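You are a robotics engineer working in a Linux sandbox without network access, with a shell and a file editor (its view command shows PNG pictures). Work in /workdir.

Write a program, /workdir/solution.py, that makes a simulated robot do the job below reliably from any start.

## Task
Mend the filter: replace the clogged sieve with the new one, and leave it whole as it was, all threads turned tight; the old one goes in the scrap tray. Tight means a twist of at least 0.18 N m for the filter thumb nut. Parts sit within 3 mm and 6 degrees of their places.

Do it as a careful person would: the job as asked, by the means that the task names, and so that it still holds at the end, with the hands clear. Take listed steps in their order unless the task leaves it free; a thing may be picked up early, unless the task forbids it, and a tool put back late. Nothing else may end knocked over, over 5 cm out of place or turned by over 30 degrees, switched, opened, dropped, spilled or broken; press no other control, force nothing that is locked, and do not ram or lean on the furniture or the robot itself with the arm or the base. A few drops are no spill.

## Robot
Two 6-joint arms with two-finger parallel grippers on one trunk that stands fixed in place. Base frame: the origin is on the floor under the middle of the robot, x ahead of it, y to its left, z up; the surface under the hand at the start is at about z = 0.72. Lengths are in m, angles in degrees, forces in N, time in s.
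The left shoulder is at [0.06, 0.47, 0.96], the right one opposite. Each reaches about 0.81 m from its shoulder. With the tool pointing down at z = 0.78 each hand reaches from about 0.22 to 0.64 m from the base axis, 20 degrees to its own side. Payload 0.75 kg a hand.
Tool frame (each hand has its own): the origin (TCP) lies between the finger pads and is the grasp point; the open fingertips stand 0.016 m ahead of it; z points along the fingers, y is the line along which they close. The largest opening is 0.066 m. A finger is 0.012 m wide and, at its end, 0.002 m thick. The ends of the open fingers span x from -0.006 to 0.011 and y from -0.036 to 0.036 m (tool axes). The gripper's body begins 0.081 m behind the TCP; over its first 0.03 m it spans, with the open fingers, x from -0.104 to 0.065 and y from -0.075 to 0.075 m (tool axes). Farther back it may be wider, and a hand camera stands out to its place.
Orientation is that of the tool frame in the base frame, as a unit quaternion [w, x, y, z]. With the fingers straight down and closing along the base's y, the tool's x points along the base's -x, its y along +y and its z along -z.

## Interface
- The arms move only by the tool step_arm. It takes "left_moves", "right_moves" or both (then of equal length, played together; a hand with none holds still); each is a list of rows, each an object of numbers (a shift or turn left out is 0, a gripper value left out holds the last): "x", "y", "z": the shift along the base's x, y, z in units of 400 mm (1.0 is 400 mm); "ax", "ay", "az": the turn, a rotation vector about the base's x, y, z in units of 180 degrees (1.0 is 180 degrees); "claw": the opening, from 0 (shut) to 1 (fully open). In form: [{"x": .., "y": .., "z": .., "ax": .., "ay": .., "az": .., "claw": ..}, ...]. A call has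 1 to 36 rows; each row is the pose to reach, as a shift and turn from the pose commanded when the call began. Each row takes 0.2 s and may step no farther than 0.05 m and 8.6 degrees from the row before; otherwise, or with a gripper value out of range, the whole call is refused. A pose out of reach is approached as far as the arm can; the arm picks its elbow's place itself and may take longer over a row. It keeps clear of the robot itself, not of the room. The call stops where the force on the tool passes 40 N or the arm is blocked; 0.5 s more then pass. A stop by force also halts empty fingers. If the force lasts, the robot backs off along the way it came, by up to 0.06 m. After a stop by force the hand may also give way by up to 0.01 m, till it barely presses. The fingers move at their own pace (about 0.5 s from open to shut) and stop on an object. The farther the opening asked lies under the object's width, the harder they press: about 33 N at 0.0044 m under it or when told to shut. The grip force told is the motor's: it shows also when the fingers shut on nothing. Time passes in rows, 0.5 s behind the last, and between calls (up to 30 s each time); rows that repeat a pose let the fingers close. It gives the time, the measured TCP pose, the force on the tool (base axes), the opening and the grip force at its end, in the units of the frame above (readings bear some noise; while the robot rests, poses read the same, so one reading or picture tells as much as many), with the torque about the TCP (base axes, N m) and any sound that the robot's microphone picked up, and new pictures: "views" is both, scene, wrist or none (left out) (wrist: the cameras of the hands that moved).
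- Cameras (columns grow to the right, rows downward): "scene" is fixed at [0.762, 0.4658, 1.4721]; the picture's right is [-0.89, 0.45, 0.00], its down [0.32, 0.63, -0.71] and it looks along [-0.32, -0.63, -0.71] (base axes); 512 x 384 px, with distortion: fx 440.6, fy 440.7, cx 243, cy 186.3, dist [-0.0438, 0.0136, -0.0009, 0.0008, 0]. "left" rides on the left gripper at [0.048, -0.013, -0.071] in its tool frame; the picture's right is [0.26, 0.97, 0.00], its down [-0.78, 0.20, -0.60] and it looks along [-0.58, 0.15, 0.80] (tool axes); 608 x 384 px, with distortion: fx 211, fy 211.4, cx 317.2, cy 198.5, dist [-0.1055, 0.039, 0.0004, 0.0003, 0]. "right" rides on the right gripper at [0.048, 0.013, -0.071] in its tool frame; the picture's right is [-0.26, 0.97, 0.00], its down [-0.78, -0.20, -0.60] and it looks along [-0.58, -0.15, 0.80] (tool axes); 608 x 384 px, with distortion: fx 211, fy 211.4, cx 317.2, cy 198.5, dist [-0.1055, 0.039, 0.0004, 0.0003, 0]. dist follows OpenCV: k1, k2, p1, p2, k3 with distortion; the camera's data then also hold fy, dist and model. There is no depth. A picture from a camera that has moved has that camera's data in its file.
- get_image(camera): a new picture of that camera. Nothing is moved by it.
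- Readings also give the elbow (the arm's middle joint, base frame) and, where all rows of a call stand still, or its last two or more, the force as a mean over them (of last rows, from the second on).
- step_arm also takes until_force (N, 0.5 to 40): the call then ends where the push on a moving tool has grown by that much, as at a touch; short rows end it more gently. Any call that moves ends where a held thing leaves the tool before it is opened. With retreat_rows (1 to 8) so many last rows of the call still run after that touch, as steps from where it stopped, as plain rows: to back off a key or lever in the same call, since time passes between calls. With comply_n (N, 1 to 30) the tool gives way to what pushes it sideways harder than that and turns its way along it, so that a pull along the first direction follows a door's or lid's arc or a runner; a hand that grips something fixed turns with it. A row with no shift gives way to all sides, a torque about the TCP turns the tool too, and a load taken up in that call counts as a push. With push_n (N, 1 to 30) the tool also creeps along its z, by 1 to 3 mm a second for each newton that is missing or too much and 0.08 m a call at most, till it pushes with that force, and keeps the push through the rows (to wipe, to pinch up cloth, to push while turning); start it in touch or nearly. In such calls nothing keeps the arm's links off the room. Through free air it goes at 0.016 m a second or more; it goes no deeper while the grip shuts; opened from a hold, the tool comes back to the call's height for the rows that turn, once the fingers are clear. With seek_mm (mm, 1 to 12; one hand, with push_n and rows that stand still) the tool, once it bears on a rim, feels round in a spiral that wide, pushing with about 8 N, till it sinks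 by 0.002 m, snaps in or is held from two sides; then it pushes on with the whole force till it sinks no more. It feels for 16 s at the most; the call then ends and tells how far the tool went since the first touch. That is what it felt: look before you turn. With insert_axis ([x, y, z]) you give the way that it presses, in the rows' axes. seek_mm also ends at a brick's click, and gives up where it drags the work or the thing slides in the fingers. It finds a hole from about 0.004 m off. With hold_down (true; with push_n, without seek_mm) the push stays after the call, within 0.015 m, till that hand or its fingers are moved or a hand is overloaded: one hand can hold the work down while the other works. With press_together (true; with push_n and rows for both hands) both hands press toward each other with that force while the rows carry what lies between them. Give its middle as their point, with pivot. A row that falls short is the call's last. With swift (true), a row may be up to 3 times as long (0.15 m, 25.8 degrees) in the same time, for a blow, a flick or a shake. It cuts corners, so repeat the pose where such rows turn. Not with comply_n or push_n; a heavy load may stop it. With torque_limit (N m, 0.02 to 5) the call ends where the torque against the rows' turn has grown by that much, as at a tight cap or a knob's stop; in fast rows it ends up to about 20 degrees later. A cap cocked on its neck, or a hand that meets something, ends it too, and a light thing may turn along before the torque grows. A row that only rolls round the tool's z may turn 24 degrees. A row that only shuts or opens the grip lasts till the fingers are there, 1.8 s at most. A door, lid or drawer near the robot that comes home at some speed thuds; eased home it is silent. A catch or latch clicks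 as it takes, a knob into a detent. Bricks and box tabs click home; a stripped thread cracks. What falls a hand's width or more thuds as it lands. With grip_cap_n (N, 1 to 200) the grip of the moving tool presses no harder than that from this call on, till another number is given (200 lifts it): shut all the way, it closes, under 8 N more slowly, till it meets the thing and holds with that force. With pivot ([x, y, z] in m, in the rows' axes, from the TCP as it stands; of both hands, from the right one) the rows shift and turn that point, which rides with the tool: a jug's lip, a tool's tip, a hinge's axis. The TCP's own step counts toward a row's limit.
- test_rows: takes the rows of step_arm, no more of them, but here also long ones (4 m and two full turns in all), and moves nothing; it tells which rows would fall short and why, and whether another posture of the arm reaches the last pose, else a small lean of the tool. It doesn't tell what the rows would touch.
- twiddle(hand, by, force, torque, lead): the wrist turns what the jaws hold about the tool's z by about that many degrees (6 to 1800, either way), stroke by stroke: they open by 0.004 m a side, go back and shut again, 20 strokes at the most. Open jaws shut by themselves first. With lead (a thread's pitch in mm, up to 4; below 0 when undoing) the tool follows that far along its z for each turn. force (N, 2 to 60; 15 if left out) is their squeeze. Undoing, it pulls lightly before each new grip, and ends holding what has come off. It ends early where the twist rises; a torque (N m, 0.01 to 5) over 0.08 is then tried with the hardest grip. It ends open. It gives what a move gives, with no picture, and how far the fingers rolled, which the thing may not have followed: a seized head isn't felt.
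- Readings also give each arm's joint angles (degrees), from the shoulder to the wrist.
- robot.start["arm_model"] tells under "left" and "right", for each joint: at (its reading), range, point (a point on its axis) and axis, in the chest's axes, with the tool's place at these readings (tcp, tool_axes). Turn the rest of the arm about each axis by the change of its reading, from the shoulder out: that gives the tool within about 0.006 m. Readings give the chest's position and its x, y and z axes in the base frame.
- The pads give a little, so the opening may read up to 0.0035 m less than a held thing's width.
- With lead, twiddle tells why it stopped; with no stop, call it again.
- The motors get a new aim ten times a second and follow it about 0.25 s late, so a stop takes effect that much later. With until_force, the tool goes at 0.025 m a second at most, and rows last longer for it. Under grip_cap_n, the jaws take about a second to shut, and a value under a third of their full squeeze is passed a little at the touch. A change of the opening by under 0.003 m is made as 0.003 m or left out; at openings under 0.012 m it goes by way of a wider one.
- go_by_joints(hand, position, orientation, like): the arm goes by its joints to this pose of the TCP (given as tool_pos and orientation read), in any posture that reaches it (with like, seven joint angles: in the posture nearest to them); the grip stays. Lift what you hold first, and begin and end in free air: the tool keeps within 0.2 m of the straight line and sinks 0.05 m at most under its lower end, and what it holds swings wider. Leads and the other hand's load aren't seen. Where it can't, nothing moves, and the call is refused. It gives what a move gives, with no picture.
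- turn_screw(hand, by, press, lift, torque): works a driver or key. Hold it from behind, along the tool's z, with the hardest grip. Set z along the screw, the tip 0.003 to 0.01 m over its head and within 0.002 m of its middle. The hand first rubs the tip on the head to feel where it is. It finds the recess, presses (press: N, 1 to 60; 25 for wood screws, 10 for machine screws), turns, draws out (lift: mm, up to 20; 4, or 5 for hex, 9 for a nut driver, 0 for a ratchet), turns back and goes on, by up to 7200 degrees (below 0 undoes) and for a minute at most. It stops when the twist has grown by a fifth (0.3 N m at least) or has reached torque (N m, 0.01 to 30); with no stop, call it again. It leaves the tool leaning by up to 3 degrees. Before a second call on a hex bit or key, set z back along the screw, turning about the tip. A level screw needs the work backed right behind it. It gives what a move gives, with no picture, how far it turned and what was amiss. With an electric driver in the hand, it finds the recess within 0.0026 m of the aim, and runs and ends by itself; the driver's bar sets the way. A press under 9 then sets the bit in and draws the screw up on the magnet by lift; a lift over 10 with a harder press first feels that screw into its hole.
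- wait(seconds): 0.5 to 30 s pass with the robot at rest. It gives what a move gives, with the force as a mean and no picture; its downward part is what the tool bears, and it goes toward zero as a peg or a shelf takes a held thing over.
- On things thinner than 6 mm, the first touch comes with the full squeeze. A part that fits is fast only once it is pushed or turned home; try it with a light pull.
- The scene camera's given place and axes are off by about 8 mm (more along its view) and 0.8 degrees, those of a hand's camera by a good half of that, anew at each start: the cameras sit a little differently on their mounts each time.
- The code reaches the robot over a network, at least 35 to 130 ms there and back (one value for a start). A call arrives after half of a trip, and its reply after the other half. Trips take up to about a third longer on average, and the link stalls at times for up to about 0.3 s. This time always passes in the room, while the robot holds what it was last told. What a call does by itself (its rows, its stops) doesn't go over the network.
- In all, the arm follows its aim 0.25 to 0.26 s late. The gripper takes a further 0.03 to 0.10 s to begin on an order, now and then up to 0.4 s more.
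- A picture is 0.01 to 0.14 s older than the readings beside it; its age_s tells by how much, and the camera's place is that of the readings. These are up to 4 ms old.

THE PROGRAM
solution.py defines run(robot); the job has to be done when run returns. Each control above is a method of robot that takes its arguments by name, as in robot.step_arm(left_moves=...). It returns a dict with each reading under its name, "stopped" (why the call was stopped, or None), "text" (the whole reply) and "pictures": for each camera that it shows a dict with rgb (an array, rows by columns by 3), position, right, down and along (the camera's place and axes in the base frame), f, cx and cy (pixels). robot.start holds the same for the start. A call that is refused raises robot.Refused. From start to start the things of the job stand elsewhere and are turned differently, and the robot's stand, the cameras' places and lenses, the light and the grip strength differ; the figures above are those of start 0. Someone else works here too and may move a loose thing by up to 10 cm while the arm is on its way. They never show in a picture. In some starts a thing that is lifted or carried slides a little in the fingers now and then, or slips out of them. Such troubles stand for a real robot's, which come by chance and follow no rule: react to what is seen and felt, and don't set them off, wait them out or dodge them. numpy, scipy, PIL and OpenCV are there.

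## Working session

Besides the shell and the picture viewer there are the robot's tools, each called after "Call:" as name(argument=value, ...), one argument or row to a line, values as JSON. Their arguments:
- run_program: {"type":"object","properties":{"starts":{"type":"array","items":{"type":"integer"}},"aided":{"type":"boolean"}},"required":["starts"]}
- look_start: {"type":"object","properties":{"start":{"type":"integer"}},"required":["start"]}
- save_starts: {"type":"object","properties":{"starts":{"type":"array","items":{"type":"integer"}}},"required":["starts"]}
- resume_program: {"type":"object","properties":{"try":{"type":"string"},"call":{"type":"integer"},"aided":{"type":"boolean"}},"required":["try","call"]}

Start 0 reads:
time_s: 0.0
left_tool_pos: [0.3481, 0.0593, 1.015]
left_orientation: [-0.007, 0.002, 1.0, 0.01]
left_contact_force: [-0.6, -0.1, -1.3]
left_moment: [-0.03, 0.01, -0.01]
left_opening: 0.0659
left_grip_force: 0.1
left_joint angles: [54.9, 31.6, 0.0, 52.5, 0.0, 97.2, 54.7]
left_elbow: [0.1789, 0.3, 1.1838]
right_tool_pos: [0.3809, -0.3063, 1.0514]
right_orientation: [-0.009, -0.001, 1.0, -0.005]
right_contact_force: [0.8, 0.0, 0.5]
right_moment: [0.03, 0.01, 0.01]
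right_opening: 0.0659
right_grip_force: 0.0
right_joint angles: [27.1, 1.0, 0.0, 90.5, -0.1, 89.7, 26.9]
right_elbow: [0.1177, -0.441, 1.2591]
chest position: [-0.0001, -0.0, 0.96]
chest axes: [[1.0, 0.0, 0.0], [0.0, 1.0, 0.0], [0.0, 0.0, 1.0]]
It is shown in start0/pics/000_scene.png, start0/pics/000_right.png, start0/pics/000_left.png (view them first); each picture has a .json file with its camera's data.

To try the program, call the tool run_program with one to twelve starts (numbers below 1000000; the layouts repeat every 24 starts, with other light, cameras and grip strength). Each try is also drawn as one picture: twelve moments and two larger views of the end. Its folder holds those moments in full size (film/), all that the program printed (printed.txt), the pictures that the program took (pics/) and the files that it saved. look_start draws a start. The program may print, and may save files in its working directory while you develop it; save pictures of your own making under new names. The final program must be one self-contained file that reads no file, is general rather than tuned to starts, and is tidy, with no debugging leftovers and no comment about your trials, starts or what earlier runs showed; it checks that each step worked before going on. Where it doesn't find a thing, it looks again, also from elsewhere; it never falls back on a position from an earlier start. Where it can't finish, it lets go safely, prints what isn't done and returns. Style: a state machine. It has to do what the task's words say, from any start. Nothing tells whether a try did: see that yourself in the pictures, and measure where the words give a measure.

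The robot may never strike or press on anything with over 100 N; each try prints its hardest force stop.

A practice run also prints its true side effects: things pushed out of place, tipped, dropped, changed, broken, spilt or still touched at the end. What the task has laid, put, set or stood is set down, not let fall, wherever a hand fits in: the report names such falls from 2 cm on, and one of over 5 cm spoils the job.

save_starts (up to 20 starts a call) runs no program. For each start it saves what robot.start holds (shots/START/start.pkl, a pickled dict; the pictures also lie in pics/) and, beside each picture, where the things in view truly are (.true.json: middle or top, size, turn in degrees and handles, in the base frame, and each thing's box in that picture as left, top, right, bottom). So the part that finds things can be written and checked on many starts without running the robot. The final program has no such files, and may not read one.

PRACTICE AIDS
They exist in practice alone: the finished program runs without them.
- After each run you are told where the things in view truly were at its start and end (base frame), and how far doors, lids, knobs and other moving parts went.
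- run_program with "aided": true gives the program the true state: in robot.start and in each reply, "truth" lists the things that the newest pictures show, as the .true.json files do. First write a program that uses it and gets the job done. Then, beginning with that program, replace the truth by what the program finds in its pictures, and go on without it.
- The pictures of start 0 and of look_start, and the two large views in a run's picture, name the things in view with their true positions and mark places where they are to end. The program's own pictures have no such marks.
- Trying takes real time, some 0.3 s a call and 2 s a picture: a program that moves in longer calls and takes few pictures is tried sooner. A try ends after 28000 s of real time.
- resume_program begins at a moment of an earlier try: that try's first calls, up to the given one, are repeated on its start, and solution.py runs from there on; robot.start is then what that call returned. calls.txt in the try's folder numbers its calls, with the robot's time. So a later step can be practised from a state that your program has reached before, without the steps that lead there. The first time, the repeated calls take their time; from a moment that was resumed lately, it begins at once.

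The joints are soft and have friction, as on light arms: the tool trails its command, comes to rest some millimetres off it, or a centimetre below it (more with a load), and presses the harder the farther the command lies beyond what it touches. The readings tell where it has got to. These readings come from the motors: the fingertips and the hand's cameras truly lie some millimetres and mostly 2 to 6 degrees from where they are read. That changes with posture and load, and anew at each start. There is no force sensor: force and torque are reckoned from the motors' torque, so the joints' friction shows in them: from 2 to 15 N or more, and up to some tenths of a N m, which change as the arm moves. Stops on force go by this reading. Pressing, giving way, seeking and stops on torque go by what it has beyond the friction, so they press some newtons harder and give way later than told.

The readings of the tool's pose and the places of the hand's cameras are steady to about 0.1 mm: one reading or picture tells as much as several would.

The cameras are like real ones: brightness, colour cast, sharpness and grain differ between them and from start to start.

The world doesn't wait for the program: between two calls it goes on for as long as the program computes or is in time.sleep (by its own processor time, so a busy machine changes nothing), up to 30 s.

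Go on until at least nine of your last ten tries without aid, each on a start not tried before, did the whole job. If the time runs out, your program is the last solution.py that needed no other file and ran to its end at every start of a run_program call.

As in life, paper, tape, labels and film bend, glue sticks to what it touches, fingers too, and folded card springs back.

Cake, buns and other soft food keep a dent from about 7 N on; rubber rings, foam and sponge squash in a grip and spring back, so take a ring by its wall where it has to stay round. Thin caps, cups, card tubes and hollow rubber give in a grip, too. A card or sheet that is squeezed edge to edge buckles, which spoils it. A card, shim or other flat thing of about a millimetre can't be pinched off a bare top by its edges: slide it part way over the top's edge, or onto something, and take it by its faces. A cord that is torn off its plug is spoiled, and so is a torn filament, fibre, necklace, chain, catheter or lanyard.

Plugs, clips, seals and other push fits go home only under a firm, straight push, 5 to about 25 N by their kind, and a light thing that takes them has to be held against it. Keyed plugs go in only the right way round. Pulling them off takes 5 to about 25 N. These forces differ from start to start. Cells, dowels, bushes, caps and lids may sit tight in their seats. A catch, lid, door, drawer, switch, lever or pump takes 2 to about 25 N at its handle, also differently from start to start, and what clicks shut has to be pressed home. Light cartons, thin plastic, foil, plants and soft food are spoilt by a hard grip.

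```bash
cd /workdir; ls -laR . | head -50; cat start0/pics/*.json; nproc; free -g; python3 -V; pip list 2>/dev/null
```

```text
.:
total 16
drwxr-xr-x  4 agent agent 4096 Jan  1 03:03 .
drwxr-xr-x 22 root  root  4096 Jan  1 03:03 ..
drwxr-xr-x  2 agent agent 4096 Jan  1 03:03 pics
drwxr-xr-x  3 agent agent 4096 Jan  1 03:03 start0

./pics:
total 8
drwxr-xr-x 2 agent agent 4096 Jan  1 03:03 .
drwxr-xr-x 4 agent agent 4096 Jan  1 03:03 ..

./start0:
total 12
drwxr-xr-x 3 agent agent 4096 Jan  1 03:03 .
drwxr-xr-x 4 agent agent 4096 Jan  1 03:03 ..
drwxr-xr-x 2 agent agent 4096 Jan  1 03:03 pics

./start0/pics:
total 980
drwxr-xr-x 2 agent agent   4096 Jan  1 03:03 .
drwxr-xr-x 3 agent agent   4096 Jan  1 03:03 ..
-rw-r--r-- 1 agent agent    274 Jan  1  1970 000_left.json
-rw-r--r-- 1 agent agent 337803 Jan  1  1970 000_left.png
-rw-r--r-- 1 agent agent    275 Jan  1  1970 000_right.json
-rw-r--r-- 1 agent agent 312145 Jan  1  1970 000_right.png
-rw-r--r-- 1 agent agent    271 Jan  1  1970 000_scene.json
-rw-r--r-- 1 agent agent 325072 Jan  1  1970 000_scene.png
{"position": [0.3025, 0.0448, 1.087], "right": [-0.2512, 0.9677, 0.0218], "down": [0.7854, 0.1906, 0.5889], "along": [0.5658, 0.1651, -0.8079], "f": 211.0, "cx": 317.2, "cy": 198.5, "fy": 211.4, "dist": [-0.1055, 0.039, 0.0004, 0.0003, 0], "model": "radial", "age_s": 0.032}{"position": [0.3344, -0.2938, 1.1219], "right": [0.254, 0.967, -0.0156], "down": [0.7871, -0.1973, 0.5844], "along": [0.562, -0.1608, -0.8113], "f": 211.0, "cx": 317.2, "cy": 198.5, "fy": 211.4, "dist": [-0.1055, 0.039, 0.0004, 0.0003, 0], "model": "radial", "age_s": 0.038}{"position": [0.762, 0.4658, 1.4721], "right": [-0.8908, 0.4543, 0.0], "down": [0.3213, 0.63, -0.707], "along": [-0.3212, -0.6298, -0.7072], "f": 440.6, "cx": 243.0, "cy": 186.3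, "fy": 440.7, "dist": [-0.0438, 0.0136, -0.0009, 0.0008, 0], "model": "radial", "age_s": 0.1}2
               total        used        free      shared  buff/cache   available
Mem:               3           0           3           0           0           3
Swap:              0           0           0
Python 3.13.15
```

View /workdir/start0/pics/000_scene.png

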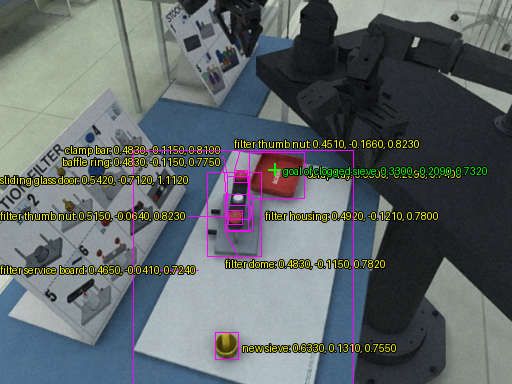

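View /workdir/start0/pics/000_right.png

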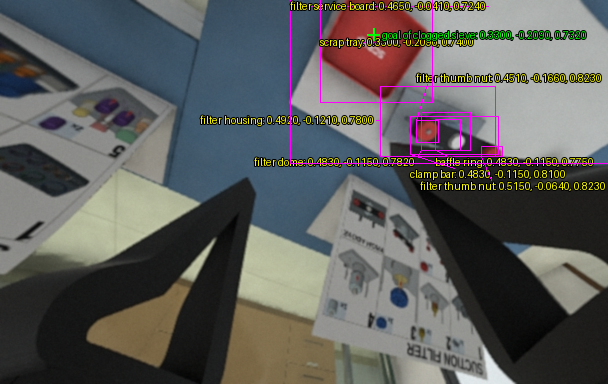

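View /workdir/start0/pics/000_left.png

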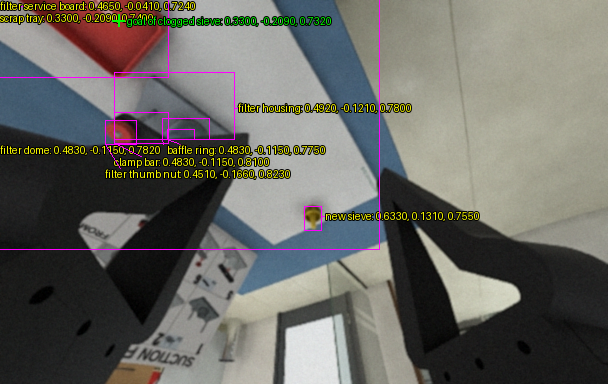

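Call:
save_starts(
  starts=[0,1,2,3,4,5,6,7,8,9,10,11],
)

```text
shots/0: start.pkl, pics/000_scene.true.json, pics/000_right.true.json, pics/000_left.true.json
shots/1: start.pkl, pics/000_scene.true.json, pics/000_right.true.json, pics/000_left.true.json
shots/2: start.pkl, pics/000_scene.true.json, pics/000_right.true.json, pics/000_left.true.json
shots/3: start.pkl, pics/000_scene.true.json, pics/000_right.true.json, pics/000_left.true.json
shots/4: start.pkl, pics/000_scene.true.json, pics/000_right.true.json, pics/000_left.true.json
shots/5: start.pkl, pics/000_scene.true.json, pics/000_right.true.json, pics/000_left.true.json
shots/6: start.pkl, pics/000_scene.true.json, pics/000_right.true.json, pics/000_left.true.json
shots/7: start.pkl, pics/000_scene.true.json, pics/000_right.true.json, pics/000_left.true.json
shots/8: start.pkl, pics/000_scene.true.json, pics/000_right.true.json, pics/000_left.true.json
shots/9: start.pkl, pics/000_scene.true.json, pics/000_right.true.json, pics/000_left.true.json
shots/10: start.pkl, pics/000_scene.true.json, pics/000_right.true.json, pics/000_left.true.json
shots/11: start.pkl, pics/000_scene.true.json, pics/000_right.true.json, pics/000_left.true.json
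```

```bash
cd /workdir; ls -R shots | head -40; cat shots/0/pics/*scene*.true.json; python3 -c "
import pickle
d=pickle.load(open('shots/0/start.pkl','rb'))
for k,v in d.items():
    if k!='pictures': print(k,':',v)
print(d['pictures']['left'].keys())
"
```

```text
shots:
0
1
10
11
2
3
4
5
6
7
8
9

shots/0:
pics
start.pkl

shots/0/pics:
000_left.json
000_left.png
000_left.true.json
000_right.json
000_right.png
000_right.true.json
000_scene.json
000_scene.png
000_scene.true.json

shots/1:
pics
start.pkl

shots/1/pics:
000_left.json
000_left.png
000_left.true.json
000_right.json
000_right.png
000_right.true.json
{"time_s": 0.0, "things": [{"name": "filter housing", "centre": [0.492, -0.121, 0.78], "size": [0.17, 0.112, 0.105], "yaw": -122.0, "tilt": 0, "foot_top_z": [0.728, 0.833], "box": [207, 172, 261, 256]}, {"name": "new sieve", "centre": [0.633, 0.131, 0.755], "size": [0.04, 0.04, 0.054], "yaw": -134.0, "tilt": 0, "foot_top_z": [0.728, 0.782], "box": [215, 332, 238, 359]}, {"name": "baffle ring", "centre": [0.483, -0.115, 0.775], "size": [0.047, 0.047, 0.016], "yaw": -122.0, "tilt": 0, "foot_top_z": [0.767, 0.783], "box": [227, 205, 250, 219]}, {"name": "filter dome", "centre": [0.483, -0.115, 0.782], "size": [0.057, 0.057, 0.076], "yaw": -122.0, "tilt": 0, "foot_top_z": [0.744, 0.82], "box": [225, 194, 252, 231]}, {"name": "clamp bar", "centre": [0.483, -0.115, 0.81], "size": [0.15, 0.032, 0.012], "yaw": -122.0, "tilt": 0, "foot_top_z": [0.804, 0.816], "box": [227, 176, 248, 230]}, {"name": "filter thumb nut", "centre": [0.515, -0.064, 0.823], "size": [0.028, 0.028, 0.015], "yaw": -122.0, "tilt": 0, "foot_top_z": [0.816, 0.831], "box": [228, 210, 242, 224]}, {"name": "filter thumb nut", "centre": [0.451, -0.166, 0.823], "size": [0.028, 0.028, 0.015], "yaw": -122.0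, "tilt": 0, "foot_top_z": [0.816, 0.831], "box": [234, 170, 247, 182]}, {"name": "scrap tray", "top": [0.33, -0.209, 0.732], "size": [0.12, 0.1], "yaw": -134.0}, {"name": "filter service board", "centre": [0.465, -0.041, 0.724], "size": [0.58, 0.32, 0.008], "yaw": -134.0, "tilt": 0, "foot_top_z": [0.72, 0.728], "box": [133, 150, 353, 392]}, {"name": "scrap tray", "centre": [0.33, -0.209, 0.74], "size": [0.13, 0.11, 0.025], "yaw": -134.0, "tilt": 0, "foot_top_z": [0.728, 0.753], "box": [249, 152, 304, 198]}, {"name": "sliding glass door", "centre": [0.542, -0.712, 1.112], "handles": [[0.948, -0.383, 1.05]], "moves": "slides", "axis": [-0.71, -0.71, 0.0], "now": 1.15, "shut_open": [0.0, 1.15], "box": [-30, 151, -3, 211]}]}stopped : None
text : time_s: 0.0
left_tool_pos: [0.3481, 0.0593, 1.015]
left_orientation: [-0.007, 0.002, 1.0, 0.01]
left_contact_force: [-0.6, -0.1, -1.3]
left_moment: [-0.03, 0.01, -0.01]
left_opening: 0.0659
left_grip_force: 0.1
left_joint angles: [54.9, 31.6, 0.0, 52.5, 0.0, 97.2, 54.7]
left_elbow: [0.1789, 0.3, 1.1838]
right_tool_pos: [0.3809, -0.3063, 1.0514]
right_orientation: [-0.009, -0.001, 1.0, -0.005]
right_contact_force: [0.8, 0.0, 0.5]
right_moment: [0.03, 0.01, 0.01]
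right_opening: 0.0659
right_grip_force: 0.0
right_joint angles: [27.1, 1.0, 0.0, 90.5, -0.1, 89.7, 26.9]
right_elbow: [0.1177, -0.441, 1.2591]
chest position: [-0.0001, -0.0, 0.96]
chest axes: [[1.0, 0.0, 0.0], [0.0, 1.0, 0.0], [0.0, 0.0, 1.0]]
time_s : 0.0
left_tool_pos : [0.3481, 0.0593, 1.015]
left_orientation : [-0.007, 0.002, 1.0, 0.01]
left_contact_force : [-0.6, -0.1, -1.3]
left_moment : [-0.03, 0.01, -0.01]
left_opening : 0.0659
left_grip_force : 0.1
left_joint angles : [54.9, 31.6, 0.0, 52.5, 0.0, 97.2, 54.7]
left_elbow : [0.1789, 0.3, 1.1838]
right_tool_pos : [0.3809, -0.3063, 1.0514]
right_orientation : [-0.009, -0.001, 1.0, -0.005]
right_contact_force : [0.8, 0.0, 0.5]
right_moment : [0.03, 0.01, 0.01]
right_opening : 0.0659
right_grip_force : 0.0
right_joint angles : [27.1, 1.0, 0.0, 90.5, -0.1, 89.7, 26.9]
right_elbow : [0.1177, -0.441, 1.2591]
chest position : [-0.0001, -0.0, 0.96]
chest axes : [[1.0, 0.0, 0.0], [0.0, 1.0, 0.0], [0.0, 0.0, 1.0]]
arm_model : {'left': {'at': [54.95, 31.63, 0.01, 52.53, 0.03, 97.23, 54.67], 'range': [[-175.0, 175.0], [-104.0, 70.0], [0.0, 0.0], [2.0, 178.0], [-175.0, 175.0], [-105.0, 126.0], [-175.0, 175.0]], 'point': [[0.06, 0.47, -0.048], [0.06, 0.47, 0.0], [0.06, 0.47, 0.0], [0.1795, 0.2997, 0.2242], [0.2938, 0.1368, 0.2446], [0.3509, 0.0554, 0.2548], [0.3494, 0.0574, 0.15]], 'axis': [[0.0, 0.0, -1.0], [0.8186, 0.5744, 0.0], [0.0, 0.0, 0.0], [0.8186, 0.5744, 0.0], [-0.5714, 0.8144, -0.1018], [0.8186, 0.5743, -0.0006], [0.0144, -0.0195, 0.9997]], 'slides': [False, False, False, False, False, False, False], 'tcp': [0.3481, 0.0593, 0.0551], 'tool_axes': [[-0.9999, 0.0039, 0.0137], [0.0041, 0.9998, 0.0195], [-0.0136, 0.0195, -0.9997]]}, 'right': {'at': [27.06, 0.98, 0.0, 90.52, -0.06, 89.72, 26.86], 'range': [[-175.0, 175.0],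 [-104.0, 70.0], [0.0, 0.0], [2.0, 178.0], [-175.0, 175.0], [-105.0, 126.0], [-175.0, 175.0]], 'point': [[0.06, -0.47, -0.0481], [0.06, -0.47, 0.0], [0.06, -0.47, 0.0], [0.1176, -0.4406, 0.2989], [0.2956, -0.3496, 0.2937], [0.3847, -0.3042, 0.2911], [0.3827, -0.3053, 0.1864]], 'axis': [[0.0, 0.0, 1.0], [-0.4548, 0.8906, 0.0], [0.0, 0.0, 0.0], [-0.4548, 0.8906, 0.0], [0.8903, 0.4547, -0.0262], [-0.4549, 0.8906, -0.001], [-0.0185, -0.0106, -0.9998]], 'slides': [False, False, False, False, False, False, False], 'tcp': [0.381, -0.3063, 0.0914], 'tool_axes': [[-0.9998, -0.0025, 0.0178], [-0.0026, 0.9999, -0.0105], [-0.0177, -0.0106, -0.9998]]}}
dict_keys(['position', 'right', 'down', 'along', 'f', 'cx', 'cy', 'fy', 'dist', 'model', 'age_s', 'rgb'])
```

Call:
save_starts(
  starts=[12,13,14,15,16,17,18,19,20,21,22,23],
)

```text
shots/12: start.pkl, pics/000_scene.true.json, pics/000_right.true.json, pics/000_left.true.json
shots/13: start.pkl, pics/000_scene.true.json, pics/000_right.true.json, pics/000_left.true.json
shots/14: start.pkl, pics/000_scene.true.json, pics/000_right.true.json, pics/000_left.true.json
shots/15: start.pkl, pics/000_scene.true.json, pics/000_right.true.json, pics/000_left.true.json
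shots/16: start.pkl, pics/000_scene.true.json, pics/000_right.true.json, pics/000_left.true.json
shots/17: start.pkl, pics/000_scene.true.json, pics/000_right.true.json, pics/000_left.true.json
shots/18: start.pkl, pics/000_scene.true.json, pics/000_right.true.json, pics/000_left.true.json
shots/19: start.pkl, pics/000_scene.true.json, pics/000_right.true.json, pics/000_left.true.json
shots/20: start.pkl, pics/000_scene.true.json, pics/000_right.true.json, pics/000_left.true.json
shots/21: start.pkl, pics/000_scene.true.json, pics/000_right.true.json, pics/000_left.true.json
shots/22: start.pkl, pics/000_scene.true.json, pics/000_right.true.json, pics/000_left.true.json
shots/23: start.pkl, pics/000_scene.true.json, pics/000_right.true.json, pics/000_left.true.json
```

```bash
cd /workdir; python3 -c "
import json,pickle,numpy as np
for s in range(24):
    try: t=json.load(open(f'shots/{s}/pics/000_scene.true.json'))
    except Exception as e: print(s,e); continue
    d=pickle.load(open(f'shots/{s}/start.pkl','rb'))
    print('---',s, d['left_tool_pos'], d['right_tool_pos'], d['pictures']['scene']['position'], d['chest position'])
    for th in t['things']:
        print('   ',th['name'],th.get('centre',th.get('top')),th.get('size'),th.get('yaw'),th.get('foot_top_z'))
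"
```

```text
--- 0 [0.3481, 0.0593, 1.015] [0.3809, -0.3063, 1.0514] [0.762  0.4658 1.4721] [-0.0001, -0.0, 0.96]
    filter housing [0.492, -0.121, 0.78] [0.17, 0.112, 0.105] -122.0 [0.728, 0.833]
    new sieve [0.633, 0.131, 0.755] [0.04, 0.04, 0.054] -134.0 [0.728, 0.782]
    baffle ring [0.483, -0.115, 0.775] [0.047, 0.047, 0.016] -122.0 [0.767, 0.783]
    filter dome [0.483, -0.115, 0.782] [0.057, 0.057, 0.076] -122.0 [0.744, 0.82]
    clamp bar [0.483, -0.115, 0.81] [0.15, 0.032, 0.012] -122.0 [0.804, 0.816]
    filter thumb nut [0.515, -0.064, 0.823] [0.028, 0.028, 0.015] -122.0 [0.816, 0.831]
    filter thumb nut [0.451, -0.166, 0.823] [0.028, 0.028, 0.015] -122.0 [0.816, 0.831]
    scrap tray [0.33, -0.209, 0.732] [0.12, 0.1] -134.0 None
    filter service board [0.465, -0.041, 0.724] [0.58, 0.32, 0.008] -134.0 [0.72, 0.728]
    scrap tray [0.33, -0.209, 0.74] [0.13, 0.11, 0.025] -134.0 [0.728, 0.753]
    sliding glass door [0.542, -0.712, 1.112] None None None
--- 1 [0.3235, 0.1427, 0.9948] [0.3144, -0.1622, 1.0841] [0.5107 0.7085 1.3663] [-0.0, -0.0002, 0.9601]
    filter housing [0.441, -0.016, 0.78] [0.17, 0.112, 0.105] -130.0 [0.728, 0.833]
    new sieve [0.684, 0.143, 0.755] [0.04, 0.04, 0.054] -137.0 [0.728, 0.782]
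    baffle ring [0.433, -0.009, 0.775] [0.047, 0.047, 0.016] -130.0 [0.767, 0.783]
    filter dome [0.433, -0.009, 0.782] [0.057, 0.057, 0.076] -130.0 [0.744, 0.82]
    clamp bar [0.433, -0.009, 0.81] [0.15, 0.032, 0.012] -130.0 [0.804, 0.816]
    filter thumb nut [0.472, 0.037, 0.823] [0.028, 0.028, 0.015] -130.0 [0.816, 0.831]
    filter thumb nut [0.394, -0.054, 0.823] [0.028, 0.028, 0.015] -130.0 [0.816, 0.831]
    scrap tray [0.58, -0.118, 0.732] [0.12, 0.1] -145.0 None
    filter service board [0.509, -0.021, 0.724] [0.58, 0.32, 0.008] -137.0 [0.72, 0.728]
    scrap tray [0.58, -0.118, 0.74] [0.13, 0.11, 0.025] -145.0 [0.728, 0.753]
--- 2 [0.3435, 0.0794, 1.0002] [0.4015, -0.2166, 1.003] [0.7172 0.4471 1.5124] [-0.0001, 0.0, 0.9601]
    filter housing [0.41, -0.007, 0.78] [0.17, 0.112, 0.105] -133.0 [0.728, 0.833]
    new sieve [0.652, 0.122, 0.755] [0.04, 0.04, 0.054] -135.0 [0.728, 0.782]
    baffle ring [0.402, 0.0, 0.775] [0.047, 0.047, 0.016] -133.0 [0.767, 0.783]
    filter dome [0.402, 0.0, 0.782] [0.057, 0.057, 0.076] -133.0 [0.744, 0.82]
    clamp bar [0.402, 0.0, 0.81] [0.15, 0.032, 0.012] -133.0 [0.804, 0.816]
    filter thumb nut [0.443, 0.044, 0.823] [0.028, 0.028, 0.015] -133.0 [0.816, 0.831]
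    filter thumb nut [0.361, -0.044, 0.823] [0.028, 0.028, 0.015] -133.0 [0.816, 0.831]
    scrap tray [0.346, -0.215, 0.732] [0.12, 0.1] -135.0 None
    scrap tray [0.346, -0.215, 0.74] [0.13, 0.11, 0.025] -135.0 [0.728, 0.753]
    filter service board [0.483, -0.048, 0.724] [0.58, 0.32, 0.008] -135.0 [0.72, 0.728]
    filter leaflet [0.719, -0.342, 0.853] [0.42, 0.193, 0.265] -139.0 [0.72, 0.985]
--- 3 [0.3274, 0.261, 1.0747] [0.281, -0.0636, 1.0749] [0.1768 1.1507 1.4837] [-0.0, -0.0, 0.96]
    filter housing [0.508, 0.137, 0.78] [0.17, 0.112, 0.105] -99.0 [0.728, 0.833]
    new sieve [0.408, 0.401, 0.755] [0.04, 0.04, 0.054] -83.0 [0.728, 0.782]
    baffle ring [0.497, 0.139, 0.775] [0.047, 0.047, 0.016] -99.0 [0.767, 0.783]
    filter dome [0.497, 0.139, 0.782] [0.057, 0.057, 0.076] -99.0 [0.744, 0.82]
    clamp bar [0.497, 0.139, 0.81] [0.15, 0.032, 0.012] -99.0 [0.804, 0.816]
    filter thumb nut [0.506, 0.198, 0.823] [0.028, 0.028, 0.015] -99.0 [0.816, 0.831]
    filter thumb nut [0.487, 0.08, 0.823] [0.028, 0.028, 0.015] -99.0 [0.816, 0.831]
    scrap tray [0.485, -0.048, 0.732] [0.12, 0.1] -83.0 None
    filter service board [0.438, 0.162, 0.724] [0.58, 0.32, 0.008] -83.0 [0.72, 0.728]
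    scrap tray [0.485, -0.048, 0.74] [0.13, 0.11, 0.025] -83.0 [0.728, 0.753]
--- 4 [0.3517, 0.0183, 0.9549] [0.4005, -0.3932, 1.0037] [0.6821 0.49   1.4782] [-0.0001, -0.0, 0.9601]
    filter housing [0.436, -0.124, 0.78] [0.17, 0.112, 0.105] -128.0 [0.728, 0.833]
    new sieve [0.629, 0.086, 0.755] [0.04, 0.04, 0.054] -134.0 [0.728, 0.782]
    baffle ring [0.428, -0.117, 0.775] [0.047, 0.047, 0.016] -128.0 [0.767, 0.783]
    filter dome [0.428, -0.117, 0.782] [0.057, 0.057, 0.076] -128.0 [0.744, 0.82]
    clamp bar [0.428, -0.117, 0.81] [0.15, 0.032, 0.012] -128.0 [0.804, 0.816]
    filter thumb nut [0.464, -0.069, 0.823] [0.028, 0.028, 0.015] -128.0 [0.816, 0.831]
    filter thumb nut [0.391, -0.164, 0.823] [0.028, 0.028, 0.015] -128.0 [0.816, 0.831]
    scrap tray [0.33, -0.257, 0.732] [0.12, 0.1] -134.0 None
    filter service board [0.464, -0.087, 0.724] [0.58, 0.32, 0.008] -134.0 [0.72, 0.728]
    scrap tray [0.33, -0.257, 0.74] [0.13, 0.11, 0.025] -134.0 [0.728, 0.753]
    sliding glass door [0.542, -0.783, 1.112] None None None
    filter leaflet [0.762, -0.231, 0.853] [0.42, 0.193, 0.265] -139.0 [0.72, 0.985]
--- 5 [0.3515, 0.0333, 0.9938] [0.4142, -0.3761, 1.045] [-0.1475 -0.3051  1.4591] [0.0, -0.0001, 0.9601]
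    filter housing [0.4, -0.067, 0.78] [0.17, 0.112, 0.105] -127.0 [0.728, 0.833]
    new sieve [0.634, 0.075, 0.755] [0.04, 0.04, 0.054] -136.0 [0.728, 0.782]
    baffle ring [0.392, -0.061, 0.775] [0.047, 0.047, 0.016] -127.0 [0.767, 0.783]
    filter dome [0.392, -0.061, 0.782] [0.057, 0.057, 0.076] -127.0 [0.744, 0.82]
    clamp bar [0.392, -0.061, 0.81] [0.15, 0.032, 0.012] -127.0 [0.804, 0.816]
    filter thumb nut [0.428, -0.013, 0.823] [0.028, 0.028, 0.015] -127.0 [0.816, 0.831]
    filter thumb nut [0.355, -0.108, 0.823] [0.028, 0.028, 0.015] -127.0 [0.816, 0.831]
    scrap tray [0.323, -0.257, 0.732] [0.12, 0.1] -136.0 None
    filter service board [0.462, -0.093, 0.724] [0.58, 0.32, 0.008] -136.0 [0.72, 0.728]
    filter leaflet [0.642, -0.373, 0.853] [0.42, 0.193, 0.265] -134.0 [0.72, 0.985]
    scrap tray [0.323, -0.257, 0.74] [0.13, 0.11, 0.025] -136.0 [0.728, 0.753]
--- 6 [0.2836, 0.0561, 1.0408] [0.3483, -0.2299, 0.989] [0.5242 0.5996 1.3863] [0.0001, -0.0, 0.9598]
    filter housing [0.424, -0.068, 0.78] [0.17, 0.112, 0.105] -117.0 [0.728, 0.833]
    new sieve [0.601, 0.151, 0.755] [0.04, 0.04, 0.054] -123.0 [0.728, 0.782]
    baffle ring [0.415, -0.063, 0.775] [0.047, 0.047, 0.016] -117.0 [0.767, 0.783]
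    filter dome [0.415, -0.063, 0.782] [0.057, 0.057, 0.076] -117.0 [0.744, 0.82]
    clamp bar [0.415, -0.063, 0.81] [0.15, 0.032, 0.012] -117.0 [0.804, 0.816]
    filter thumb nut [0.442, -0.01, 0.823] [0.028, 0.028, 0.015] -117.0 [0.816, 0.831]
    filter thumb nut [0.387, -0.116, 0.823] [0.028, 0.028, 0.015] -117.0 [0.816, 0.831]
    scrap tray [0.37, -0.242, 0.732] [0.12, 0.1] -123.0 None
    scrap tray [0.37, -0.242, 0.74] [0.13, 0.11, 0.025] -123.0 [0.728, 0.753]
    filter service board [0.47, -0.05, 0.724] [0.58, 0.32, 0.008] -123.0 [0.72, 0.728]
    filter leaflet [0.734, -0.274, 0.853] [0.42, 0.193, 0.265] -136.0 [0.72, 0.985]
--- 7 [0.4377, 0.2732, 0.9943] [0.3426, -0.0816, 0.9905] [0.2943 0.2594 1.6601] [0.0001, 0.0001, 0.96]
    filter housing [0.551, 0.116, 0.78] [0.17, 0.112, 0.105] -103.0 [0.728, 0.833]
    new sieve [0.467, 0.393, 0.755] [0.04, 0.04, 0.054] -90.0 [0.728, 0.782]
    baffle ring [0.54, 0.119, 0.775] [0.047, 0.047, 0.016] -103.0 [0.767, 0.783]
    filter dome [0.54, 0.119, 0.782] [0.057, 0.057, 0.076] -103.0 [0.744, 0.82]
    clamp bar [0.54, 0.119, 0.81] [0.15, 0.032, 0.012] -103.0 [0.804, 0.816]
    filter thumb nut [0.554, 0.177, 0.823] [0.028, 0.028, 0.015] -103.0 [0.816, 0.831]
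    filter thumb nut [0.527, 0.06, 0.823] [0.028, 0.028, 0.015] -103.0 [0.816, 0.831]
    scrap tray [0.488, -0.062, 0.732] [0.12, 0.1] -90.0 None
    scrap tray [0.488, -0.062, 0.74] [0.13, 0.11, 0.025] -90.0 [0.728, 0.753]
    filter service board [0.468, 0.153, 0.724] [0.58, 0.32, 0.008] -90.0 [0.72, 0.728]
    filter leaflet [0.76, 0.115, 0.853] [0.42, 0.193, 0.265] -90.0 [0.72, 0.985]
--- 8 [0.3388, 0.1001, 1.0105] [0.3549, -0.2197, 1.0729] [-0.2501 -0.2159  1.3131] [0.0001, -0.0, 0.9602]
    filter housing [0.384, -0.023, 0.78] [0.17, 0.112, 0.105] -148.0 [0.728, 0.833]
    new sieve [0.601, 0.159, 0.755] [0.04, 0.04, 0.054] -128.0 [0.728, 0.782]
    baffle ring [0.378, -0.014, 0.775] [0.047, 0.047, 0.016] -148.0 [0.767, 0.783]
    filter dome [0.378, -0.014, 0.782] [0.057, 0.057, 0.076] -148.0 [0.744, 0.82]
    clamp bar [0.378, -0.014, 0.81] [0.15, 0.032, 0.012] -148.0 [0.804, 0.816]
    filter thumb nut [0.429, 0.018, 0.823] [0.028, 0.028, 0.015] -148.0 [0.816, 0.831]
    filter thumb nut [0.327, -0.046, 0.823] [0.028, 0.028, 0.015] -148.0 [0.816, 0.831]
    scrap tray [0.336, -0.212, 0.732] [0.12, 0.1] -128.0 None
    filter service board [0.453, -0.03, 0.724] [0.58, 0.32, 0.008] -128.0 [0.72, 0.728]
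    scrap tray [0.336, -0.212, 0.74] [0.13, 0.11, 0.025] -128.0 [0.728, 0.753]
    filter leaflet [0.647, -0.307, 0.853] [0.42, 0.193, 0.265] -139.0 [0.72, 0.985]
--- 9 [0.338, 0.1021, 1.0039] [0.3815, -0.2748, 1.0717] [0.5063 0.5766 1.4579] [-0.0001, -0.0, 0.96]
    filter housing [0.439, -0.045, 0.78] [0.17, 0.112, 0.105] -139.0 [0.728, 0.833]
    new sieve [0.648, 0.139, 0.755] [0.04, 0.04, 0.054] -139.0 [0.728, 0.782]
    baffle ring [0.432, -0.037, 0.775] [0.047, 0.047, 0.016] -139.0 [0.767, 0.783]
    filter dome [0.432, -0.037, 0.782] [0.057, 0.057, 0.076] -139.0 [0.744, 0.82]
    clamp bar [0.432, -0.037, 0.81] [0.15, 0.032, 0.012] -139.0 [0.804, 0.816]
    filter thumb nut [0.477, 0.002, 0.823] [0.028, 0.028, 0.015] -139.0 [0.816, 0.831]
    filter thumb nut [0.387, -0.076, 0.823] [0.028, 0.028, 0.015] -139.0 [0.816, 0.831]
    scrap tray [0.316, -0.172, 0.732] [0.12, 0.1] -139.0 None
    filter service board [0.466, -0.017, 0.724] [0.58, 0.32, 0.008] -139.0 [0.72, 0.728]
    scrap tray [0.316, -0.172, 0.74] [0.13, 0.11, 0.025] -139.0 [0.728, 0.753]
    filter leaflet [0.725, -0.193, 0.853] [0.42, 0.193, 0.265] -135.0 [0.72, 0.985]
--- 10 [0.2822, 0.0638, 1.0641] [0.351, -0.2266, 1.0742] [0.864  0.8176 1.5664] [0.0001, 0.0001, 0.96]
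    filter housing [0.364, -0.054, 0.78] [0.17, 0.112, 0.105] -164.0 [0.728, 0.833]
    new sieve [0.587, 0.111, 0.755] [0.04, 0.04, 0.054] -137.0 [0.728, 0.782]
    baffle ring [0.361, -0.043, 0.775] [0.047, 0.047, 0.016] -164.0 [0.767, 0.783]
    filter dome [0.361, -0.043, 0.782] [0.057, 0.057, 0.076] -164.0 [0.744, 0.82]
    clamp bar [0.361, -0.043, 0.81] [0.15, 0.032, 0.012] -164.0 [0.804, 0.816]
    filter thumb nut [0.418, -0.026, 0.823] [0.028, 0.028, 0.015] -164.0 [0.816, 0.831]
    filter thumb nut [0.303, -0.06, 0.823] [0.028, 0.028, 0.015] -164.0 [0.816, 0.831]
    scrap tray [0.27, -0.216, 0.732] [0.12, 0.1] -137.0 None
    scrap tray [0.27, -0.216, 0.74] [0.13, 0.11, 0.025] -137.0 [0.728, 0.753]
    filter service board [0.413, -0.053, 0.724] [0.58, 0.32, 0.008] -137.0 [0.72, 0.728]
    filter leaflet [0.67, -0.271, 0.853] [0.42, 0.193, 0.265] -144.0 [0.72, 0.985]
--- 11 [0.4365, 0.3035, 1.0066] [0.28, -0.0694, 1.0707] [0.0704 0.988  1.5657] [0.0002, -0.0, 0.9601]
    filter housing [0.504, 0.128, 0.78] [0.17, 0.112, 0.105] -92.0 [0.728, 0.833]
    new sieve [0.387, 0.389, 0.755] [0.04, 0.04, 0.054] -83.0 [0.728, 0.782]
    baffle ring [0.493, 0.128, 0.775] [0.047, 0.047, 0.016] -92.0 [0.767, 0.783]
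    filter dome [0.493, 0.128, 0.782] [0.057, 0.057, 0.076] -92.0 [0.744, 0.82]
    clamp bar [0.493, 0.128, 0.81] [0.15, 0.032, 0.012] -92.0 [0.804, 0.816]
    filter thumb nut [0.495, 0.188, 0.823] [0.028, 0.028, 0.015] -92.0 [0.816, 0.831]
    filter thumb nut [0.492, 0.068, 0.823] [0.028, 0.028, 0.015] -92.0 [0.816, 0.831]
    scrap tray [0.462, -0.06, 0.732] [0.12, 0.1] -83.0 None
    filter service board [0.416, 0.151, 0.724] [0.58, 0.32, 0.008] -83.0 [0.72, 0.728]
    filter leaflet [0.748, 0.203, 0.853] [0.42, 0.193, 0.265] -88.0 [0.72, 0.985]
    scrap tray [0.462, -0.06, 0.74] [0.13, 0.11, 0.025] -83.0 [0.728, 0.753]
--- 12 [0.3501, 0.2287, 1.0425] [0.3381, -0.0987, 1.0131] [-0.2626 -0.4075  1.6204] [-0.0001, -0.0, 0.96]
    filter housing [0.486, 0.114, 0.78] [0.17, 0.112, 0.105] -92.0 [0.728, 0.833]
    new sieve [0.44, 0.399, 0.755] [0.04, 0.04, 0.054] -92.0 [0.728, 0.782]
    baffle ring [0.475, 0.115, 0.775] [0.047, 0.047, 0.016] -92.0 [0.767, 0.783]
    filter dome [0.475, 0.115, 0.782] [0.057, 0.057, 0.076] -92.0 [0.744, 0.82]
    clamp bar [0.475, 0.115, 0.81] [0.15, 0.032, 0.012] -92.0 [0.804, 0.816]
    filter thumb nut [0.477, 0.175, 0.823] [0.028, 0.028, 0.015] -92.0 [0.816, 0.831]
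    filter thumb nut [0.473, 0.055, 0.823] [0.028, 0.028, 0.015] -92.0 [0.816, 0.831]
    scrap tray [0.442, -0.056, 0.732] [0.12, 0.1] -92.0 None
    scrap tray [0.442, -0.056, 0.74] [0.13, 0.11, 0.025] -92.0 [0.728, 0.753]
    filter service board [0.431, 0.16, 0.724] [0.58, 0.32, 0.008] -92.0 [0.72, 0.728]
--- 13 [0.2877, -0.0164, 0.9552] [0.3751, -0.379, 1.0514] [-0.1488 -0.4547  1.3354] [0.0001, 0.0001, 0.96]
    filter housing [0.385, -0.124, 0.78] [0.17, 0.112, 0.105] -130.0 [0.728, 0.833]
    new sieve [0.542, 0.103, 0.755] [0.04, 0.04, 0.054] -132.0 [0.728, 0.782]
    baffle ring [0.377, -0.117, 0.775] [0.047, 0.047, 0.016] -130.0 [0.767, 0.783]
    filter dome [0.377, -0.117, 0.782] [0.057, 0.057, 0.076] -130.0 [0.744, 0.82]
    clamp bar [0.377, -0.117, 0.81] [0.15, 0.032, 0.012] -130.0 [0.804, 0.816]
    filter thumb nut [0.415, -0.071, 0.823] [0.028, 0.028, 0.015] -130.0 [0.816, 0.831]
    filter thumb nut [0.339, -0.164, 0.823] [0.028, 0.028, 0.015] -130.0 [0.816, 0.831]
    scrap tray [0.251, -0.247, 0.732] [0.12, 0.1] -132.0 None
    filter service board [0.381, -0.074, 0.724] [0.58, 0.32, 0.008] -132.0 [0.72, 0.728]
    scrap tray [0.251, -0.247, 0.74] [0.13, 0.11, 0.025] -132.0 [0.728, 0.753]
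    filter leaflet [0.616, -0.279, 0.853] [0.42, 0.193, 0.265] -131.0 [0.72, 0.985]
--- 14 [0.281, 0.0691, 1.0563] [0.4127, -0.2925, 0.9939] [0.7054 0.4257 1.5471] [-0.0002, -0.0001, 0.9601]
    filter housing [0.484, -0.093, 0.78] [0.17, 0.112, 0.105] -126.0 [0.728, 0.833]
    new sieve [0.654, 0.126, 0.755] [0.04, 0.04, 0.054] -132.0 [0.728, 0.782]
    baffle ring [0.476, -0.087, 0.775] [0.047, 0.047, 0.016] -126.0 [0.767, 0.783]
    filter dome [0.476, -0.087, 0.782] [0.057, 0.057, 0.076] -126.0 [0.744, 0.82]
    clamp bar [0.476, -0.087, 0.81] [0.15, 0.032, 0.012] -126.0 [0.804, 0.816]
    filter thumb nut [0.511, -0.038, 0.823] [0.028, 0.028, 0.015] -126.0 [0.816, 0.831]
    filter thumb nut [0.441, -0.136, 0.823] [0.028, 0.028, 0.015] -126.0 [0.816, 0.831]
    scrap tray [0.363, -0.224, 0.732] [0.12, 0.1] -132.0 None
    scrap tray [0.363, -0.224, 0.74] [0.13, 0.11, 0.025] -132.0 [0.728, 0.753]
    filter service board [0.493, -0.052, 0.724] [0.58, 0.32, 0.008] -132.0 [0.72, 0.728]
    filter leaflet [0.782, -0.211, 0.853] [0.42, 0.193, 0.265] -141.0 [0.72, 0.985]
--- 15 [0.4443, 0.3144, 1.0323] [0.3497, -0.0339, 0.9996] [-0.3559 -0.4627  2.1473] [-0.0001, -0.0001, 0.9599]
    filter housing [0.468, 0.131, 0.78] [0.17, 0.112, 0.105] -97.0 [0.728, 0.833]
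    new sieve [0.383, 0.401, 0.755] [0.04, 0.04, 0.054] -86.0 [0.728, 0.782]
    baffle ring [0.457, 0.132, 0.775] [0.047, 0.047, 0.016] -97.0 [0.767, 0.783]
    filter dome [0.457, 0.132, 0.782] [0.057, 0.057, 0.076] -97.0 [0.744, 0.82]
    clamp bar [0.457, 0.132, 0.81] [0.15, 0.032, 0.012] -97.0 [0.804, 0.816]
    filter thumb nut [0.464, 0.191, 0.823] [0.028, 0.028, 0.015] -97.0 [0.816, 0.831]
    filter thumb nut [0.45, 0.072, 0.823] [0.028, 0.028, 0.015] -97.0 [0.816, 0.831]
    scrap tray [0.431, -0.051, 0.732] [0.12, 0.1] -86.0 None
    scrap tray [0.431, -0.051, 0.74] [0.13, 0.11, 0.025] -86.0 [0.728, 0.753]
    filter service board [0.398, 0.162, 0.724] [0.58, 0.32, 0.008] -86.0 [0.72, 0.728]
    filter leaflet [0.736, 0.262, 0.853] [0.42, 0.193, 0.265] -96.0 [0.72, 0.985]
--- 16 [0.3592, 0.2974, 1.0451] [0.3387, -0.097, 1.016] [-0.0626 -0.3517  1.3628] [0.0001, -0.0, 0.96]
    filter housing [0.469, 0.127, 0.78] [0.17, 0.112, 0.105] -85.0 [0.728, 0.833]
    new sieve [0.404, 0.4, 0.755] [0.04, 0.04, 0.054] -88.0 [0.728, 0.782]
    baffle ring [0.458, 0.126, 0.775] [0.047, 0.047, 0.016] -85.0 [0.767, 0.783]
    filter dome [0.458, 0.126, 0.782] [0.057, 0.057, 0.076] -85.0 [0.744, 0.82]
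    clamp bar [0.458, 0.126, 0.81] [0.15, 0.032, 0.012] -85.0 [0.804, 0.816]
    filter thumb nut [0.454, 0.186, 0.823] [0.028, 0.028, 0.015] -85.0 [0.816, 0.831]
    filter thumb nut [0.463, 0.066, 0.823] [0.028, 0.028, 0.015] -85.0 [0.816, 0.831]
    scrap tray [0.442, -0.054, 0.732] [0.12, 0.1] -88.0 None
    scrap tray [0.442, -0.054, 0.74] [0.13, 0.11, 0.025] -88.0 [0.728, 0.753]
    filter service board [0.413, 0.16, 0.724] [0.58, 0.32, 0.008] -88.0 [0.72, 0.728]
--- 17 [0.3383, 0.103, 1.0188] [0.4479, -0.3685, 0.9955] [-0.0892 -0.183   1.5312] [-0.0, -0.0001, 0.9601]
    filter housing [0.461, -0.07, 0.78] [0.17, 0.112, 0.105] -137.0 [0.728, 0.833]
    new sieve [0.637, 0.135, 0.755] [0.04, 0.04, 0.054] -132.0 [0.728, 0.782]
    baffle ring [0.453, -0.062, 0.775] [0.047, 0.047, 0.016] -137.0 [0.767, 0.783]
    filter dome [0.453, -0.062, 0.782] [0.057, 0.057, 0.076] -137.0 [0.744, 0.82]
    clamp bar [0.453, -0.062, 0.81] [0.15, 0.032, 0.012] -137.0 [0.804, 0.816]
    filter thumb nut [0.497, -0.021, 0.823] [0.028, 0.028, 0.015] -137.0 [0.816, 0.831]
    filter thumb nut [0.409, -0.103, 0.823] [0.028, 0.028, 0.015] -137.0 [0.816, 0.831]
    scrap tray [0.348, -0.217, 0.732] [0.12, 0.1] -132.0 None
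    scrap tray [0.348, -0.217, 0.74] [0.13, 0.11, 0.025] -132.0 [0.728, 0.753]
    filter service board [0.477, -0.044, 0.724] [0.58, 0.32, 0.008] -132.0 [0.72, 0.728]
    filter leaflet [0.796, -0.197, 0.853] [0.42, 0.193, 0.265] -137.0 [0.72, 0.985]
--- 18 [0.2854, 0.0451, 1.0441] [0.3363, -0.2491, 1.0451] [0.5574 0.8147 1.7244] [-0.0001, 0.0001, 0.9601]
    filter housing [0.474, -0.085, 0.78] [0.17, 0.112, 0.105] -142.0 [0.728, 0.833]
    new sieve [0.62, 0.154, 0.755] [0.04, 0.04, 0.054] -134.0 [0.728, 0.782]
    baffle ring [0.467, -0.076, 0.775] [0.047, 0.047, 0.016] -142.0 [0.767, 0.783]
    filter dome [0.467, -0.076, 0.782] [0.057, 0.057, 0.076] -142.0 [0.744, 0.82]
    clamp bar [0.467, -0.076, 0.81] [0.15, 0.032, 0.012] -142.0 [0.804, 0.816]
    filter thumb nut [0.514, -0.039, 0.823] [0.028, 0.028, 0.015] -142.0 [0.816, 0.831]
    filter thumb nut [0.42, -0.113, 0.823] [0.028, 0.028, 0.015] -142.0 [0.816, 0.831]
    scrap tray [0.317, -0.186, 0.732] [0.12, 0.1] -134.0 None
    scrap tray [0.317, -0.186, 0.74] [0.13, 0.11, 0.025] -134.0 [0.728, 0.753]
    filter service board [0.453, -0.018, 0.724] [0.58, 0.32, 0.008] -134.0 [0.72, 0.728]
--- 19 [0.3469, 0.0632, 1.0115] [0.4183, -0.2389, 0.9956] [0.6253 0.6012 1.4329] [0.0, 0.0001, 0.96]
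    filter housing [0.474, -0.078, 0.78] [0.17, 0.112, 0.105] 178.0 [0.728, 0.833]
    new sieve [0.631, 0.156, 0.755] [0.04, 0.04, 0.054] -131.0 [0.728, 0.782]
    baffle ring [0.474, -0.067, 0.775] [0.047, 0.047, 0.016] 178.0 [0.767, 0.783]
    filter dome [0.474, -0.067, 0.782] [0.057, 0.057, 0.076] 178.0 [0.744, 0.82]
    clamp bar [0.474, -0.067, 0.81] [0.15, 0.032, 0.012] 178.0 [0.804, 0.816]
    filter thumb nut [0.534, -0.069, 0.823] [0.028, 0.028, 0.015] 178.0 [0.816, 0.831]
    filter thumb nut [0.414, -0.064, 0.823] [0.028, 0.028, 0.015] 178.0 [0.816, 0.831]
    scrap tray [0.347, -0.2, 0.732] [0.12, 0.1] -131.0 None
    scrap tray [0.347, -0.2, 0.74] [0.13, 0.11, 0.025] -131.0 [0.728, 0.753]
    filter service board [0.473, -0.025, 0.724] [0.58, 0.32, 0.008] -131.0 [0.72, 0.728]
    filter leaflet [0.758, -0.191, 0.853] [0.42, 0.193, 0.265] -140.0 [0.72, 0.985]
--- 20 [0.3502, 0.0388, 0.9797] [0.3423, -0.2402, 1.0734] [-0.2401 -0.227   1.4085] [-0.0001, -0.0, 0.96]
    filter housing [0.378, -0.059, 0.78] [0.17, 0.112, 0.105] -143.0 [0.728, 0.833]
    new sieve [0.586, 0.119, 0.755] [0.04, 0.04, 0.054] -135.0 [0.728, 0.782]
    baffle ring [0.372, -0.051, 0.775] [0.047, 0.047, 0.016] -143.0 [0.767, 0.783]
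    filter dome [0.372, -0.051, 0.782] [0.057, 0.057, 0.076] -143.0 [0.744, 0.82]
    clamp bar [0.372, -0.051, 0.81] [0.15, 0.032, 0.012] -143.0 [0.804, 0.816]
    filter thumb nut [0.42, -0.015, 0.823] [0.028, 0.028, 0.015] -143.0 [0.816, 0.831]
    filter thumb nut [0.324, -0.087, 0.823] [0.028, 0.028, 0.015] -143.0 [0.816, 0.831]
    scrap tray [0.279, -0.217, 0.732] [0.12, 0.1] -135.0 None
    filter service board [0.417, -0.051, 0.724] [0.58, 0.32, 0.008] -135.0 [0.72, 0.728]
    scrap tray [0.279, -0.217, 0.74] [0.13, 0.11, 0.025] -135.0 [0.728, 0.753]
--- 21 [0.4068, 0.239, 0.9878] [0.3475, -0.0534, 1.0083] [0.0818 0.6784 1.3394] [0.0001, -0.0001, 0.9599]
    filter housing [0.518, 0.121, 0.78] [0.17, 0.112, 0.105] -85.0 [0.728, 0.833]
    new sieve [0.464, 0.398, 0.755] [0.04, 0.04, 0.054] -91.0 [0.728, 0.782]
    baffle ring [0.507, 0.12, 0.775] [0.047, 0.047, 0.016] -85.0 [0.767, 0.783]
    filter dome [0.507, 0.12, 0.782] [0.057, 0.057, 0.076] -85.0 [0.744, 0.82]
    clamp bar [0.507, 0.12, 0.81] [0.15, 0.032, 0.012] -85.0 [0.804, 0.816]
    filter thumb nut [0.501, 0.18, 0.823] [0.028, 0.028, 0.015] -85.0 [0.816, 0.831]
    filter thumb nut [0.512, 0.061, 0.823] [0.028, 0.028, 0.015] -85.0 [0.816, 0.831]
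    scrap tray [0.474, -0.058, 0.732] [0.12, 0.1] -91.0 None
    filter service board [0.459, 0.158, 0.724] [0.58, 0.32, 0.008] -91.0 [0.72, 0.728]
    scrap tray [0.474, -0.058, 0.74] [0.13, 0.11, 0.025] -91.0 [0.728, 0.753]
    filter leaflet [0.766, 0.149, 0.853] [0.42, 0.193, 0.265] -90.0 [0.72, 0.985]
--- 22 [0.3492, 0.0487, 0.9563] [0.3666, -0.3267, 0.988] [-0.1109 -0.2301  1.5277] [0.0001, 0.0002, 0.9599]
    filter housing [0.372, -0.068, 0.78] [0.17, 0.112, 0.105] -122.0 [0.728, 0.833]
    new sieve [0.608, 0.083, 0.755] [0.04, 0.04, 0.054] -134.0 [0.728, 0.782]
    baffle ring [0.363, -0.062, 0.775] [0.047, 0.047, 0.016] -122.0 [0.767, 0.783]
    filter dome [0.363, -0.062, 0.782] [0.057, 0.057, 0.076] -122.0 [0.744, 0.82]
    clamp bar [0.363, -0.062, 0.81] [0.15, 0.032, 0.012] -122.0 [0.804, 0.816]
    filter thumb nut [0.395, -0.011, 0.823] [0.028, 0.028, 0.015] -122.0 [0.816, 0.831]
    filter thumb nut [0.331, -0.113, 0.823] [0.028, 0.028, 0.015] -122.0 [0.816, 0.831]
    scrap tray [0.305, -0.257, 0.732] [0.12, 0.1] -134.0 None
    scrap tray [0.305, -0.257, 0.74] [0.13, 0.11, 0.025] -134.0 [0.728, 0.753]
    filter service board [0.441, -0.089, 0.724] [0.58, 0.32, 0.008] -134.0 [0.72, 0.728]
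    filter leaflet [0.706, -0.274, 0.853] [0.42, 0.193, 0.265] -133.0 [0.72, 0.985]
--- 23 [0.3344, 0.1155, 1.0249] [0.3769, -0.234, 1.0556] [0.4759 0.6162 1.5018] [-0.0, 0.0001, 0.9601]
    filter housing [0.413, -0.008, 0.78] [0.17, 0.112, 0.105] -156.0 [0.728, 0.833]
    new sieve [0.638, 0.145, 0.755] [0.04, 0.04, 0.054] -139.0 [0.728, 0.782]
    baffle ring [0.408, 0.002, 0.775] [0.047, 0.047, 0.016] -156.0 [0.767, 0.783]
    filter dome [0.408, 0.002, 0.782] [0.057, 0.057, 0.076] -156.0 [0.744, 0.82]
    clamp bar [0.408, 0.002, 0.81] [0.15, 0.032, 0.012] -156.0 [0.804, 0.816]
    filter thumb nut [0.463, 0.026, 0.823] [0.028, 0.028, 0.015] -156.0 [0.816, 0.831]
    filter thumb nut [0.353, -0.023, 0.823] [0.028, 0.028, 0.015] -156.0 [0.816, 0.831]
    scrap tray [0.309, -0.171, 0.732] [0.12, 0.1] -139.0 None
    scrap tray [0.309, -0.171, 0.74] [0.13, 0.11, 0.025] -139.0 [0.728, 0.753]
    filter service board [0.458, -0.014, 0.724] [0.58, 0.32, 0.008] -139.0 [0.72, 0.728]
```

```bash
cd /workdir; mkdir -p tmp; python3 -c "
import cv2,numpy as np
for k in range(2):
    ims=[cv2.imread(f'shots/{s}/pics/000_scene.png') for s in range(12*k,12*k+12)]
    rows=[np.hstack(ims[i*4:i*4+4]) for i in range(3)]
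    cv2.imwrite(f'tmp/scenes{k}.png',np.vstack(rows))
"
```

```text
(no output)
```

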